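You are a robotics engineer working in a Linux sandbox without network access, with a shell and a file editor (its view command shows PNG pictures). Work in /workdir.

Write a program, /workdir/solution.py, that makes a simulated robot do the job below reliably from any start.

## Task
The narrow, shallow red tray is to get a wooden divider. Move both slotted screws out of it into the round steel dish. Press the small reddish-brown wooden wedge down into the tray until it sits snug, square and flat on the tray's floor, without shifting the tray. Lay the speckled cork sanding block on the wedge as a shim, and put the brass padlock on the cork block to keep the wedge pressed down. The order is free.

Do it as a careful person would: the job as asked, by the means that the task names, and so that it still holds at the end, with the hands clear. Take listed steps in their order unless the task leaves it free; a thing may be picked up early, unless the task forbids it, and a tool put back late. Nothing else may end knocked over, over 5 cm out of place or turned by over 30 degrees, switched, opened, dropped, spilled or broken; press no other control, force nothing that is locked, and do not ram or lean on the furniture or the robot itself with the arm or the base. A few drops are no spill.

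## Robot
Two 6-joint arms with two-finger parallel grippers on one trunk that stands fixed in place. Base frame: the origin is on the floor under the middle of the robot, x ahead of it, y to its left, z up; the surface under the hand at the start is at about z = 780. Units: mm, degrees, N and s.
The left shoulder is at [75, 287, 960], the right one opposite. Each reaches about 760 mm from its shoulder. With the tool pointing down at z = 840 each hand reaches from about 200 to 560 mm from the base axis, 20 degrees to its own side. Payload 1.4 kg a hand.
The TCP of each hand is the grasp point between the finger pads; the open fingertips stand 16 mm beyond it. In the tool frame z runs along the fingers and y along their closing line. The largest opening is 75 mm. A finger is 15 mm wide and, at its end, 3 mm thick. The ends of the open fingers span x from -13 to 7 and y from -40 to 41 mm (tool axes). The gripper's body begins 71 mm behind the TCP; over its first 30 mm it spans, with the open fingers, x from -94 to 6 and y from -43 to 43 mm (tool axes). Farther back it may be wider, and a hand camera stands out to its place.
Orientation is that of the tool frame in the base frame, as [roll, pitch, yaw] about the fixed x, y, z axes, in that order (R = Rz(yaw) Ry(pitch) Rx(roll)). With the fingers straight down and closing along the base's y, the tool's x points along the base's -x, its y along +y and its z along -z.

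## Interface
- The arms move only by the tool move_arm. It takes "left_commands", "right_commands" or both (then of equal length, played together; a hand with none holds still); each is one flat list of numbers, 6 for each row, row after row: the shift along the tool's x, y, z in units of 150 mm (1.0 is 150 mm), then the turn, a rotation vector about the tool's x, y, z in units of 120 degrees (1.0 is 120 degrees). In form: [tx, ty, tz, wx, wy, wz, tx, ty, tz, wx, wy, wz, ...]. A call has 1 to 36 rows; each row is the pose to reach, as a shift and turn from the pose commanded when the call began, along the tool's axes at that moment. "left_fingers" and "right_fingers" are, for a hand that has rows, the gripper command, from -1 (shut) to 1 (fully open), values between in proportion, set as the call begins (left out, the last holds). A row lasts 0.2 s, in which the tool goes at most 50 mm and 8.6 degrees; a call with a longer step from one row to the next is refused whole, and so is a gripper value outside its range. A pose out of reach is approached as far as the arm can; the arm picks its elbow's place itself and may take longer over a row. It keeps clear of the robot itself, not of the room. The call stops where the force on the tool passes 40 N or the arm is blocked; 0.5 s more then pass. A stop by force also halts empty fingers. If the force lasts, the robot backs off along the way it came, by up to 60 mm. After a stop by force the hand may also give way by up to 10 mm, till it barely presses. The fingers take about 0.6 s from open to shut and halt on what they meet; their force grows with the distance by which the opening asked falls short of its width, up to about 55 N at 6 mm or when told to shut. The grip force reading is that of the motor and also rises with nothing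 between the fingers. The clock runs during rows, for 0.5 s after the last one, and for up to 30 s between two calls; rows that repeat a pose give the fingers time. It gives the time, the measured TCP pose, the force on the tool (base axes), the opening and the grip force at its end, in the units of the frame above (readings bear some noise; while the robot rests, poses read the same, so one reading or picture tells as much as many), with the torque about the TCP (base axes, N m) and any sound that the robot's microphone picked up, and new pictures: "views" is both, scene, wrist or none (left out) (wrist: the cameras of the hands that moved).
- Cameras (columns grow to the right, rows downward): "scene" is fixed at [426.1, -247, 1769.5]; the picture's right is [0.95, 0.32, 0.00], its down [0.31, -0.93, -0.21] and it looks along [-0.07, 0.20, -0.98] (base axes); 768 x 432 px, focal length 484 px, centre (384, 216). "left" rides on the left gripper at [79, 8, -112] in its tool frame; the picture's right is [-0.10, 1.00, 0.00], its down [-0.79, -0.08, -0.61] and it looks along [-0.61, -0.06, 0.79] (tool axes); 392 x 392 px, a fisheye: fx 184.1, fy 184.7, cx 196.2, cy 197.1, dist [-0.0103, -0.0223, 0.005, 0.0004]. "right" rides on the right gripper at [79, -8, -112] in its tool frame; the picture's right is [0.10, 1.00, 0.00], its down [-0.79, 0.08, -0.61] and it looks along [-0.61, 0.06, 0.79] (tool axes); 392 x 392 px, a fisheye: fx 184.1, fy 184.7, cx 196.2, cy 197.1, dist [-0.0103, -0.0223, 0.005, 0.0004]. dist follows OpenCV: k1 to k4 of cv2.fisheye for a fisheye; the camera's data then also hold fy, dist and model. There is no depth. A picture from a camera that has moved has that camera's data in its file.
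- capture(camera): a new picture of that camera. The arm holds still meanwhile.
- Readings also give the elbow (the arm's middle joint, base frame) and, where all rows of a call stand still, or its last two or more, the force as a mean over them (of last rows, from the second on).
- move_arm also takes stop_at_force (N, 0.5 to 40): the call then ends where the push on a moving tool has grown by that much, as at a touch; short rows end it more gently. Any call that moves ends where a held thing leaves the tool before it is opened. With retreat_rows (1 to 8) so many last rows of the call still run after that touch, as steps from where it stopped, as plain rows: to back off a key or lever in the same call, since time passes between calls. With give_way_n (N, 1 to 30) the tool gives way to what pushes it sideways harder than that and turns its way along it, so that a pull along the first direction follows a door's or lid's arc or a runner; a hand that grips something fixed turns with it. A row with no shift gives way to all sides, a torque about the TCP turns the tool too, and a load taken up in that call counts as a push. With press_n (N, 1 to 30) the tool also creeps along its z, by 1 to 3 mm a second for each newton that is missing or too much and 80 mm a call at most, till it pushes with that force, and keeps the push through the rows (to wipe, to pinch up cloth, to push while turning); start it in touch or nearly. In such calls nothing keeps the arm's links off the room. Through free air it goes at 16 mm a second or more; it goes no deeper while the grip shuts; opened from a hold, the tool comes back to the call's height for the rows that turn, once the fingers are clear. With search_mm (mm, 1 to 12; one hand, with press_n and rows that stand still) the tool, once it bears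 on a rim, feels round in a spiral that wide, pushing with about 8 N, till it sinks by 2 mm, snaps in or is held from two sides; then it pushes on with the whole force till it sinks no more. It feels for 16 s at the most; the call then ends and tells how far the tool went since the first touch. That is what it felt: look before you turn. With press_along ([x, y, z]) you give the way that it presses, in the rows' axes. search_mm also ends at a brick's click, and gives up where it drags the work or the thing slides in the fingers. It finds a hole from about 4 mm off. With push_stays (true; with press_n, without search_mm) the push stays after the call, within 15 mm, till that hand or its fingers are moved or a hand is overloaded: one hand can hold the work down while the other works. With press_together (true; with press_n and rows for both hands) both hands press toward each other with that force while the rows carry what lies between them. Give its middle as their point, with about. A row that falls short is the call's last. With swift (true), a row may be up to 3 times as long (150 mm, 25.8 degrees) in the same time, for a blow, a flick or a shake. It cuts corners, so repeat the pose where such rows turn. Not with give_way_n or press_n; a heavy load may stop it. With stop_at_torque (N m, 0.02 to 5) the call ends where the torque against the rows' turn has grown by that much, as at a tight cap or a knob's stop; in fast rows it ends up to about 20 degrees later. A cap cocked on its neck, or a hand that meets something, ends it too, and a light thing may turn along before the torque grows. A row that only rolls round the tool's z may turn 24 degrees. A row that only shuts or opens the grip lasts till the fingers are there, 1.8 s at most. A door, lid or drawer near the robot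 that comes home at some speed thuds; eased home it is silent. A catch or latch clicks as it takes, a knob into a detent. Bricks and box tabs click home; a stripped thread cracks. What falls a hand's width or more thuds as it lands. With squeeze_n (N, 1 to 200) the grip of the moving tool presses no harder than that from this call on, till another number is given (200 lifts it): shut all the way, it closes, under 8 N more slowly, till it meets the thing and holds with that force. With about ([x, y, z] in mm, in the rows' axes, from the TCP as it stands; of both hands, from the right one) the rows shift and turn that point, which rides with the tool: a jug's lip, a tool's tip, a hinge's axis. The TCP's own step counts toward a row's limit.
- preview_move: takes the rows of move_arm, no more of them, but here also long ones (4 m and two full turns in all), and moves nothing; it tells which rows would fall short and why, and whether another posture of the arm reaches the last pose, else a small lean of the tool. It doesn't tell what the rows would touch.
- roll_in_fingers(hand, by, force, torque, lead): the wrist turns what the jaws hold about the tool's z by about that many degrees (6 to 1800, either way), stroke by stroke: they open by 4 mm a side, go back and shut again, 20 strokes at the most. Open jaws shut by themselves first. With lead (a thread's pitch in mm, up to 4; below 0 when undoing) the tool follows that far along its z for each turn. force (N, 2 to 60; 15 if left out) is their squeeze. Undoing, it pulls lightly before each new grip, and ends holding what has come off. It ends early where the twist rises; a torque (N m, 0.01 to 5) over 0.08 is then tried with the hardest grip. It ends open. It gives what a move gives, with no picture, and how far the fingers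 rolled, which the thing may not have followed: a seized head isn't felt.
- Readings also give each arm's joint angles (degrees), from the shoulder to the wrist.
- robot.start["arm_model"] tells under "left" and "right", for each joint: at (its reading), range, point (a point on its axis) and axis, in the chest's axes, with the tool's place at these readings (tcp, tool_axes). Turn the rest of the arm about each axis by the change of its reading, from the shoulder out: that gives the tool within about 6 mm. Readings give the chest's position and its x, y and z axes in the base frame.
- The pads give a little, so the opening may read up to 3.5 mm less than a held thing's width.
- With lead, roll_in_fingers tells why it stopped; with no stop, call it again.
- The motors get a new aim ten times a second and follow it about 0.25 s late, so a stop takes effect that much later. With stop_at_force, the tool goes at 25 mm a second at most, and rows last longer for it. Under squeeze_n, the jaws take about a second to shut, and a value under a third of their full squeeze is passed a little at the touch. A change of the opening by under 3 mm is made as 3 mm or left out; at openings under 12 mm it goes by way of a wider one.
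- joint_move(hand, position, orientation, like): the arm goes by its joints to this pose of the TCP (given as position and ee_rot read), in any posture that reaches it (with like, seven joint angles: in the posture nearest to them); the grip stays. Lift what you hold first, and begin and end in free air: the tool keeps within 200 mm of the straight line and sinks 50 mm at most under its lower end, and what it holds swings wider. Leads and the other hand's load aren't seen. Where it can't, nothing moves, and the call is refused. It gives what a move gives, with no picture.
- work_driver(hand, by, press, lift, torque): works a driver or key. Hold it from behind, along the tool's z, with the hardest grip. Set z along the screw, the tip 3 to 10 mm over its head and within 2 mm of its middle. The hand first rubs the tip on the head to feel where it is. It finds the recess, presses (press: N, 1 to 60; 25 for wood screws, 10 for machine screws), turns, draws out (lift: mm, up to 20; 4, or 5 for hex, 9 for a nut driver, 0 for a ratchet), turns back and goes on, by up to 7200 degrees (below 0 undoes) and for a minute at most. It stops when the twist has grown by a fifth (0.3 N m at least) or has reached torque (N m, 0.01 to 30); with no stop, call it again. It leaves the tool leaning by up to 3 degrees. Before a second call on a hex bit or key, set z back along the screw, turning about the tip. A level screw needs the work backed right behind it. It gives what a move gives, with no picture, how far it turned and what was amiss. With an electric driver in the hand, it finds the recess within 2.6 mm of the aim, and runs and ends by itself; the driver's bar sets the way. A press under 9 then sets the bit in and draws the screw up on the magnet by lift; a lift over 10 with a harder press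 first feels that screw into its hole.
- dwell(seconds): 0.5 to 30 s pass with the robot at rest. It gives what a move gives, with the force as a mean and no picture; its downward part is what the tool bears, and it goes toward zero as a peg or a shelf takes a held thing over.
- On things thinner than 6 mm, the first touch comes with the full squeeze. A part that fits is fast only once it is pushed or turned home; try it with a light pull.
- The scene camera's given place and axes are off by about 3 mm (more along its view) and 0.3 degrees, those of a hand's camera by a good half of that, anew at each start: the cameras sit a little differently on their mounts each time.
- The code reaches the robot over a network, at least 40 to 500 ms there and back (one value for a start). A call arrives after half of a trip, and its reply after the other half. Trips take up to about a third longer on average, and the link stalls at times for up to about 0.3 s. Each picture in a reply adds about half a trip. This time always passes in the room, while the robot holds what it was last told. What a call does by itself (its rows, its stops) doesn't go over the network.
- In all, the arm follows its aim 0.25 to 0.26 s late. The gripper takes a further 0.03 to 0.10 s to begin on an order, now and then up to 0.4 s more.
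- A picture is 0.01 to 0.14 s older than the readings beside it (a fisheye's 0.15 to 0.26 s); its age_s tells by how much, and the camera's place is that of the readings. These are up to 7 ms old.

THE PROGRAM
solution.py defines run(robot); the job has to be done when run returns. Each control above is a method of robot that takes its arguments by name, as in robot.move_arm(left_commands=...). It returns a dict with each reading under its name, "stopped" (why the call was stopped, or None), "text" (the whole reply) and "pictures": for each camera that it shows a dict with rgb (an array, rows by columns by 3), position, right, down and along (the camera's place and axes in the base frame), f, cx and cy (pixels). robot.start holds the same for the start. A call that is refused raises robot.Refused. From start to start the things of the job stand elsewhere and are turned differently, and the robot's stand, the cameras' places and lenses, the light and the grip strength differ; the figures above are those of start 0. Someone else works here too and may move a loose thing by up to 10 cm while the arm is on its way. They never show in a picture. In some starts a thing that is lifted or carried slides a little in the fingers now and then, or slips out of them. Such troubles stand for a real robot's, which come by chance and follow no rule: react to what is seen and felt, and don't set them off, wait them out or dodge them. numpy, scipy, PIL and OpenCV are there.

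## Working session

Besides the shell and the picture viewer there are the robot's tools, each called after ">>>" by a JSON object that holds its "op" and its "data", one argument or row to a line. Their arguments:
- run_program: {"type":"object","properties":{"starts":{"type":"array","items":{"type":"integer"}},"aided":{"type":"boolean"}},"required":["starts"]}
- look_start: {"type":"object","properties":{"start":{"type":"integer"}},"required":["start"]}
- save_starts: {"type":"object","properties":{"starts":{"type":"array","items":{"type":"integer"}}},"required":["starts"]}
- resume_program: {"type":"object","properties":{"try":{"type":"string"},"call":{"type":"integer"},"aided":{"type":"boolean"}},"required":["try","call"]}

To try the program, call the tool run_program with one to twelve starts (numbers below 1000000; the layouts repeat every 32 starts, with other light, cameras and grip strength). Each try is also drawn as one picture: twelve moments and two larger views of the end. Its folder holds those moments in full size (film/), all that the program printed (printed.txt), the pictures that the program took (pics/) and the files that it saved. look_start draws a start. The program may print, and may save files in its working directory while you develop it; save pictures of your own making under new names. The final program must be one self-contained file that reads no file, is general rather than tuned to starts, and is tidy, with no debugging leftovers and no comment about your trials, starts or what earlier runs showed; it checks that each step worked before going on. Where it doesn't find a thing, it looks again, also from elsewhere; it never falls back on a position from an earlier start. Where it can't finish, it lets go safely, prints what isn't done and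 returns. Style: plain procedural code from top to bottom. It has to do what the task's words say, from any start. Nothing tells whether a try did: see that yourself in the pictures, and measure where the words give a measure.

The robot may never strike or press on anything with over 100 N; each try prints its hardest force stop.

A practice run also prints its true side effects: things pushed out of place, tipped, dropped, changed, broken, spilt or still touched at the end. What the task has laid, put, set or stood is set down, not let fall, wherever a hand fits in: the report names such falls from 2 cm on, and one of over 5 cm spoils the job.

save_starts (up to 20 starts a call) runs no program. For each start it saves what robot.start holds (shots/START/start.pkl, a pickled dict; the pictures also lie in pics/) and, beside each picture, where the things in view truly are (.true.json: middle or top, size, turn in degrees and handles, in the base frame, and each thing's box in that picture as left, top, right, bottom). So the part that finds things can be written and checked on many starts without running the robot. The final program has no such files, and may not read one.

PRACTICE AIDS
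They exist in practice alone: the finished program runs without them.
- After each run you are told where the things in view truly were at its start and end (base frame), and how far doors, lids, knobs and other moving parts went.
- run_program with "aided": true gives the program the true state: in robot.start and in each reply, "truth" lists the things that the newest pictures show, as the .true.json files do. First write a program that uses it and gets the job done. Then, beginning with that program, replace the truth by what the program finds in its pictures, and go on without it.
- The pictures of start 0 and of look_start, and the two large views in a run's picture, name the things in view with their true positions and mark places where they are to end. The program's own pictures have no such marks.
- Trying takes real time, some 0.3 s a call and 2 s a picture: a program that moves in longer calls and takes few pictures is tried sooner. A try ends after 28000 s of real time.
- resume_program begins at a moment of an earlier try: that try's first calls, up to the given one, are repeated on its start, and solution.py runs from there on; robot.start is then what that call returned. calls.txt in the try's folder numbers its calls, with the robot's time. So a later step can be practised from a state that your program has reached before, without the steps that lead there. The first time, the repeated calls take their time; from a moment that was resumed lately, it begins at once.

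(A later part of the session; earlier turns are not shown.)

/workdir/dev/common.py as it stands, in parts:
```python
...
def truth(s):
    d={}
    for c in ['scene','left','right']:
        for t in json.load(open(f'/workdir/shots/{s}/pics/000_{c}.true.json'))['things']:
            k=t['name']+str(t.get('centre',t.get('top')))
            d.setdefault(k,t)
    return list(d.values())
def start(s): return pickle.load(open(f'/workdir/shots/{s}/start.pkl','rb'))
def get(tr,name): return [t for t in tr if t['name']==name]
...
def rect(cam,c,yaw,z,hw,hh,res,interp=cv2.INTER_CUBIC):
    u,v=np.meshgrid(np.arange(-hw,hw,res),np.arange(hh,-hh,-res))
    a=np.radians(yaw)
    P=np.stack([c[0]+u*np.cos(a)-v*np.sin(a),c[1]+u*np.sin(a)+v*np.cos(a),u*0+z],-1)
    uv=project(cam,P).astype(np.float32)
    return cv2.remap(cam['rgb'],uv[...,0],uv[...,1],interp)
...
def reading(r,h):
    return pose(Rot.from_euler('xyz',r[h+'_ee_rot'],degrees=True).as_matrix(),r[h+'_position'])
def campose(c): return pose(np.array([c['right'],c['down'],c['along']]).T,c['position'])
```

View /tmp/m.png

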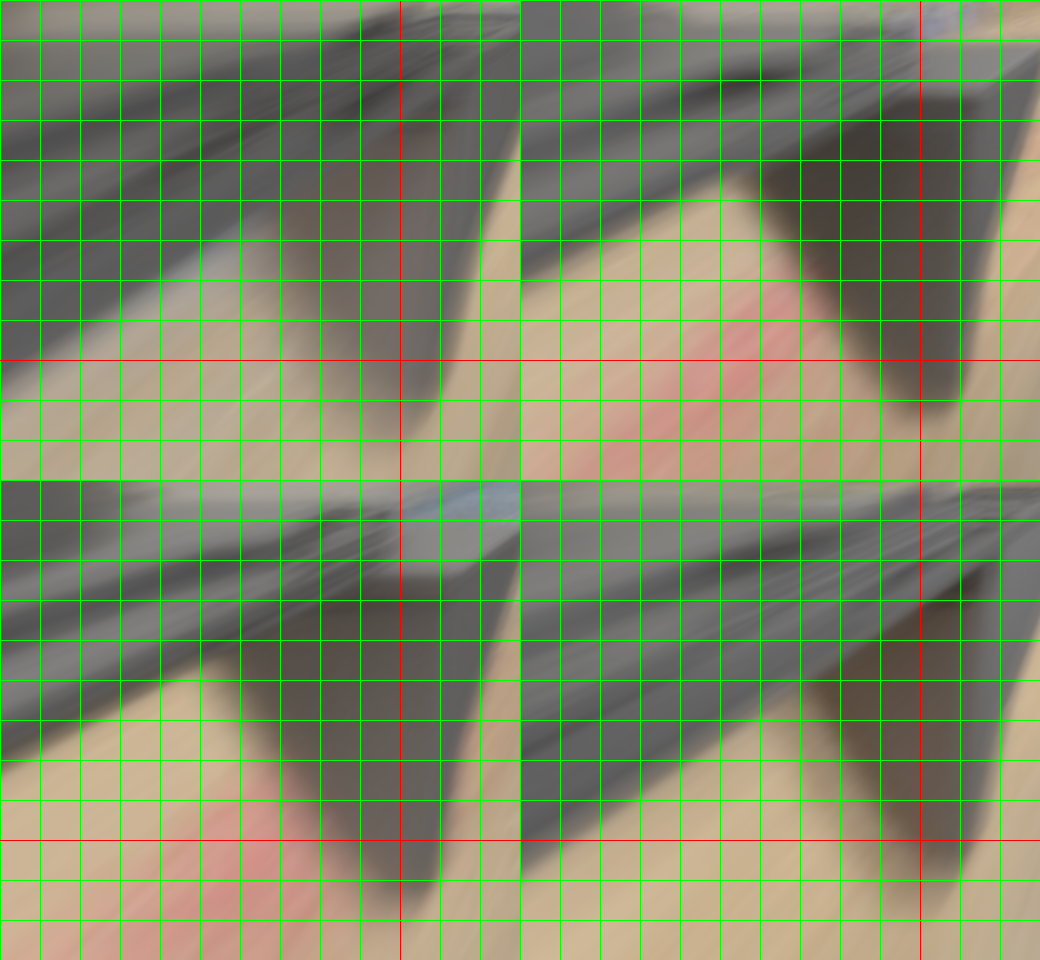

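```bash
cd /workdir/dev; python3 -c "
from common import *
np.set_printoptions(precision=2,suppress=True,linewidth=200)
S=[start(s) for s in range(32)]
out=[]
for h in ['left','right']:
    ims=np.array([st['pictures'][h]['rgb'] for st in S]).astype(np.float32)
    med=np.median(ims,0)
    out.append((255*(cv2.resize(med[150:392,66:326,::-1],None,fx=3,fy=3,interpolation=cv2.INTER_CUBIC).clip(0,255)/255.)**0.6).astype(np.uint8))
    f=lambda im:cv2.GaussianBlur(((im[...,0]-im[...,2])/60).clip(0,.7).astype(np.float32),(0,0),1)
    ref=f(med); mask=np.zeros((392,392),np.uint8); mask[160:235,100:290]=1
    A=[];B=[]
    for s,st in enumerate(S):
        M=np.linalg.inv(reading(st,h))@campose(st['pictures'][h])
        w=np.eye(2,3,dtype=np.float32)
        try: cc,w=cv2.findTransformECC(ref[160:235,100:290],f(ims[s])[160:235,100:290],w,cv2.MOTION_TRANSLATION)
        except: continue
        if cc>0.9: A.append(M[:3,3]); B.append(w[:,2])
    A=np.array(A);B=np.array(B); print(h,len(A),'mount mean',A.mean(0),'sd',A.std(0),'shift sd',B.std(0)); print(np.corrcoef(np.hstack([A,B]).T)[3:,:3]); print(B.T)
cv2.imwrite('/tmp/m.png',np.hstack(out))
"
```

```text
left 7 mount mean [  78.63    7.94 -112.04] sd [0.85 0.57 0.15] shift sd [0.88 1.81]
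[[ 0.41 -0.23  0.29]
 [-0.05  0.08 -0.54]]
[[-0.26  0.93 -1.37  0.51  0.06  1.62  0.46]
 [-0.37 -2.1   2.49  2.07 -1.89  1.15 -1.75]]
right 29 mount mean [  79.18   -7.92 -112.42] sd [0.69 0.85 0.16] shift sd [1.32 1.88]
[[ 0.34  0.04  0.06]
 [ 0.08  0.13 -0.34]]
[[-0.56  1.71  0.85 -0.5  -0.24  1.41 -1.    0.11  2.89  1.74 -0.27 -1.62  1.56 -0.52 -2.61  1.84  0.77  1.39  1.39 -1.29 -0.64 -1.65  0.33 -0.58 -0.57 -1.12 -2.11 -0.33  0.41]
 [ 2.9   3.15  0.5   0.19  1.82 -1.88 -2.05  1.76  1.05 -0.29  0.59  0.56 -2.4  -0.29 -0.33 -2.25 -0.19  3.59 -0.83 -1.3   2.59 -0.69 -3.38  0.22 -2.64 -0.66  1.32  3.48 -1.28]]
```

View /tmp/m.png

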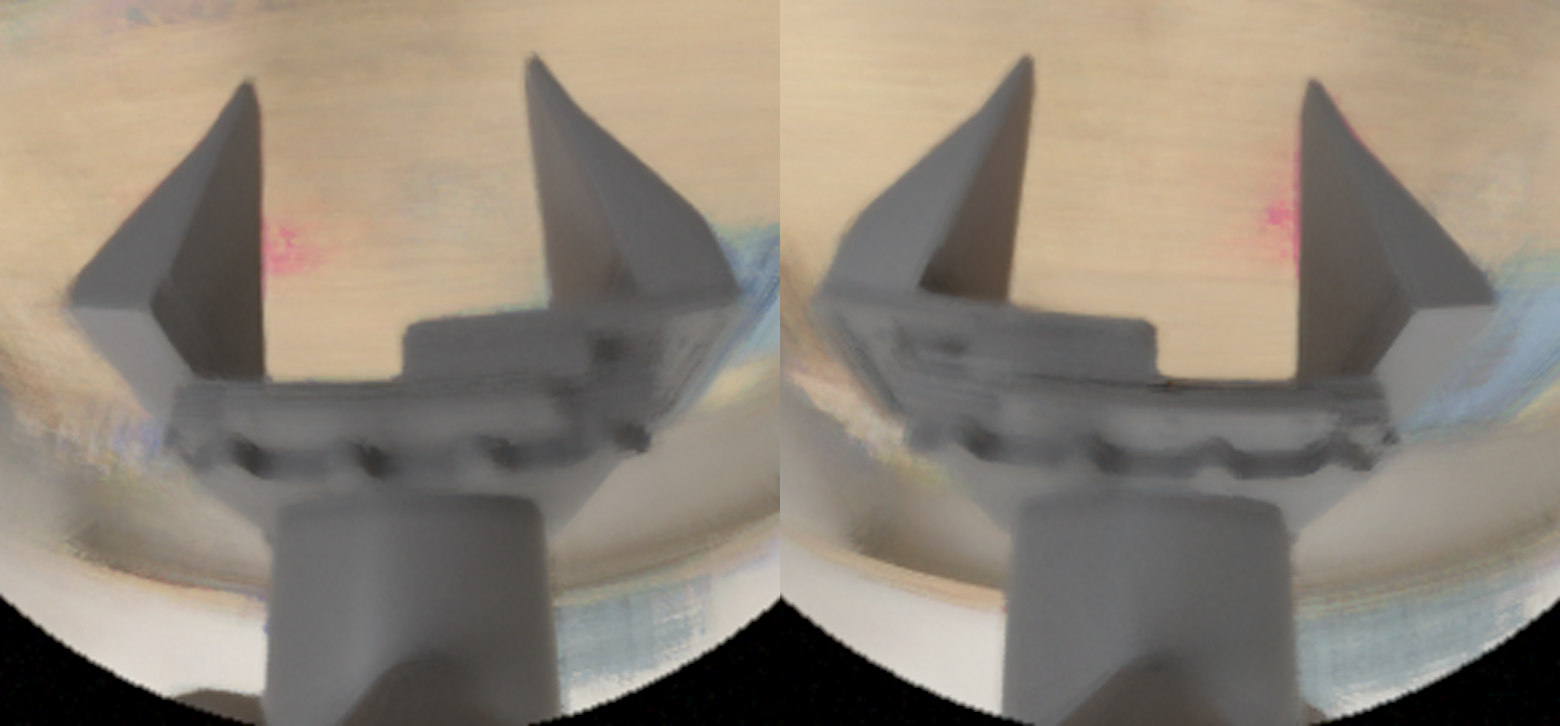

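```bash
cd /workdir/dev; python3 -c "
from common import *
np.set_printoptions(precision=2,suppress=True,linewidth=200)
def lc(rgb):
    L=np.log(rgb.astype(np.float32)+8)
    return np.stack([L.mean(-1),L[...,0]-L[...,1],L[...,1]-L[...,2]],-1)
for cam in ['scene','right']:
 print(cam)
 for s in range(0,32,2 if cam=='scene' else 4):
    st=start(s); tr=truth(s); c=st['pictures'][cam]
    tab=lc(rect(c,[500,-50],0,780,180,300,4)).reshape(-1,3); m=np.median(tab,0); sd=1.48*np.median(abs(tab-m),0)
    o=f'{s:2d} tab {m} {sd}'
    for n,z,off,hw in [('wood offcut',798,0,8),('sanding block',810,0,20),('padlock',795,-14,8),('red screw tray',784,0,25),('steel dish',790,0,35)]:
        if cam!='scene': break
        t=get(tr,n)[0]; a=np.radians(t['yaw']); cc=np.array(t['centre'][:2])+off*np.array([-np.sin(a),np.cos(a)])
        o+=f' {n[:4]} {np.median(lc(rect(c,cc,t[\"yaw\"],z,hw,hw,1)).reshape(-1,3),0)-m}'
    print(o)
out=[]
for s,cam in [(0,'scene'),(24,'scene'),(15,'scene'),(3,'right'),(19,'right')]:
    c=start(s)['pictures'][cam]
    F=lc(cv2.GaussianBlur(c['rgb'],(0,0),0.7)); m=np.median(lc(rect(c,[500,-50],0,780,180,300,4)).reshape(-1,3),0)
    L=lc(c['rgb'])[...,0]; gx=cv2.Sobel(L,cv2.CV_32F,1,0)/8; gy=cv2.Sobel(L,cv2.CV_32F,0,1)/8
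    a,b,d=[cv2.GaussianBlur(v,(0,0),2) for v in (gx*gx,gx*gy,gy*gy)]
    e=np.sqrt(np.maximum((a+d)/2-np.sqrt((a-d)**2/4+b*b),0))
    row=[c['rgb'][:,:,::-1]]+[cv2.cvtColor(np.clip(v,0,255).astype(np.uint8),cv2.COLOR_GRAY2BGR) for v in ((F[...,1]-m[1])*600+128,(F[...,2]-m[2])*300+128,e*5000)]
    out.append(np.hstack([cv2.resize(r[:,150:650] if cam=='scene' else r[60:332,30:370],(400,320)) for r in row]))
cv2.imwrite('/tmp/m.png',np.vstack(out))
"
```

```text
scene
 0 tab [4.74 0.15 0.25] [0.14 0.02 0.04] wood [-0.02  0.11  0.06] sand [0.15 0.05 0.11] padl [ 0.7  -0.17 -0.26] red  [ 0.    0.57 -0.37] stee [ 0.38 -0.18 -0.25]
 2 tab [5.01 0.17 0.25] [0.12 0.02 0.04] wood [0.15 0.07 0.02] sand [0.14 0.03 0.09] padl [ 0.25 -0.05  0.13] red  [-0.11  0.63 -0.39] stee [ 0.45 -0.17 -0.25]
 4 tab [5.1  0.21 0.29] [0.12 0.03 0.04] wood [0.16 0.05 0.01] sand [0.11 0.03 0.11] padl [ 0.47 -0.21 -0.29] red  [-0.1   0.61 -0.35] stee [ 0.44 -0.2  -0.25]
 6 tab [5.06 0.15 0.18] [0.13 0.03 0.04] wood [0.09 0.1  0.04] sand [0.1  0.04 0.11] padl [-0.44  0.04  0.29] red  [-0.07  0.64 -0.38] stee [ 0.02 -0.17 -0.22]
 8 tab [4.87 0.17 0.26] [0.17 0.03 0.05] wood [-0.07  0.14  0.08] sand [0.08 0.05 0.12] padl [-0.24  0.01  0.24] red  [-0.    0.6  -0.37] stee [ 0.23 -0.18 -0.25]
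10 tab [4.94 0.21 0.26] [0.28 0.06 0.1 ] wood [0.29 0.05 0.01] sand [0.27 0.02 0.11] padl [-0.47  0.06  0.37] red  [-0.09  0.72 -0.37] stee [ 0.15 -0.16 -0.21]
12 tab [4.67 0.2  0.28] [0.18 0.03 0.05] wood [0.12 0.09 0.03] sand [0.16 0.03 0.1 ] padl [-0.44  0.02  0.19] red  [-0.09  0.74 -0.44] stee [ 0.13 -0.18 -0.26]
14 tab [4.97 0.11 0.18] [0.14 0.02 0.04] wood [0.21 0.07 0.02] sand [0.15 0.03 0.09] padl [ 0.12 -0.03  0.15] red  [-0.05  0.55 -0.35] stee [ 0.32 -0.17 -0.23]
16 tab [5.15 0.16 0.27] [0.11 0.03 0.04] wood [ 0.08  0.07 -0.  ] sand [0.1  0.03 0.1 ] padl [ 0.42 -0.16 -0.27] red  [-0.18  0.59 -0.35] stee [ 0.31 -0.16 -0.25]
18 tab [4.91 0.15 0.25] [0.15 0.04 0.08] wood [0.16 0.08 0.05] sand [0.16 0.03 0.11] padl [ 0.03 -0.02  0.15] red  [-0.1   0.69 -0.39] stee [ 0.17 -0.18 -0.25]
20 tab [4.93 0.18 0.26] [0.11 0.02 0.03] wood [ 0.18  0.05 -0.02] sand [0.07 0.04 0.11] padl [ 0.51 -0.15 -0.05] red  [-0.22  0.6  -0.35] stee [ 0.46 -0.18 -0.25]
22 tab [4.94 0.17 0.29] [0.19 0.02 0.04] wood [0.17 0.07 0.03] sand [0.16 0.03 0.09] padl [-0.04 -0.02  0.15] red  [-0.13  0.74 -0.44] stee [ 0.02 -0.18 -0.26]
24 tab [5.01 0.2  0.23] [0.17 0.03 0.04] wood [0.09 0.1  0.04] sand [0.25 0.01 0.06] padl [-0.39  0.01  0.17] red  [-0.05  0.64 -0.4 ] stee [-0.03 -0.17 -0.24]
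26 tab [5.02 0.2  0.25] [0.12 0.02 0.03] wood [ 0.09  0.06 -0.  ] sand [0.13 0.02 0.1 ] padl [ 0.43 -0.13 -0.01] red  [-0.07  0.55 -0.35] stee [ 0.4  -0.17 -0.23]
28 tab [4.85 0.18 0.27] [0.11 0.02 0.03] wood [ 0.14  0.04 -0.04] sand [0.07 0.04 0.12] padl [ 0.48 -0.15 -0.07] red  [-0.13  0.6  -0.37] stee [ 0.45 -0.18 -0.26]
30 tab [5.08 0.17 0.27] [0.11 0.02 0.03] wood [ 0.1   0.07 -0.  ] sand [0.06 0.04 0.11] padl [ 0.24 -0.05  0.12] red  [-0.05  0.57 -0.36] stee [ 0.42 -0.17 -0.26]
right
 0 tab [4.83 0.16 0.29] [0.18 0.03 0.04]
 4 tab [4.79 0.18 0.28] [0.36 0.04 0.09]
 8 tab [4.75 0.22 0.29] [0.19 0.03 0.06]
12 tab [4.8  0.19 0.27] [0.25 0.03 0.06]
16 tab [4.79 0.14 0.3 ] [0.51 0.06 0.1 ]
20 tab [4.9  0.18 0.27] [0.19 0.03 0.05]
24 tab [4.94 0.16 0.23] [0.18 0.03 0.04]
28 tab [4.89 0.19 0.31] [0.19 0.03 0.06]
```

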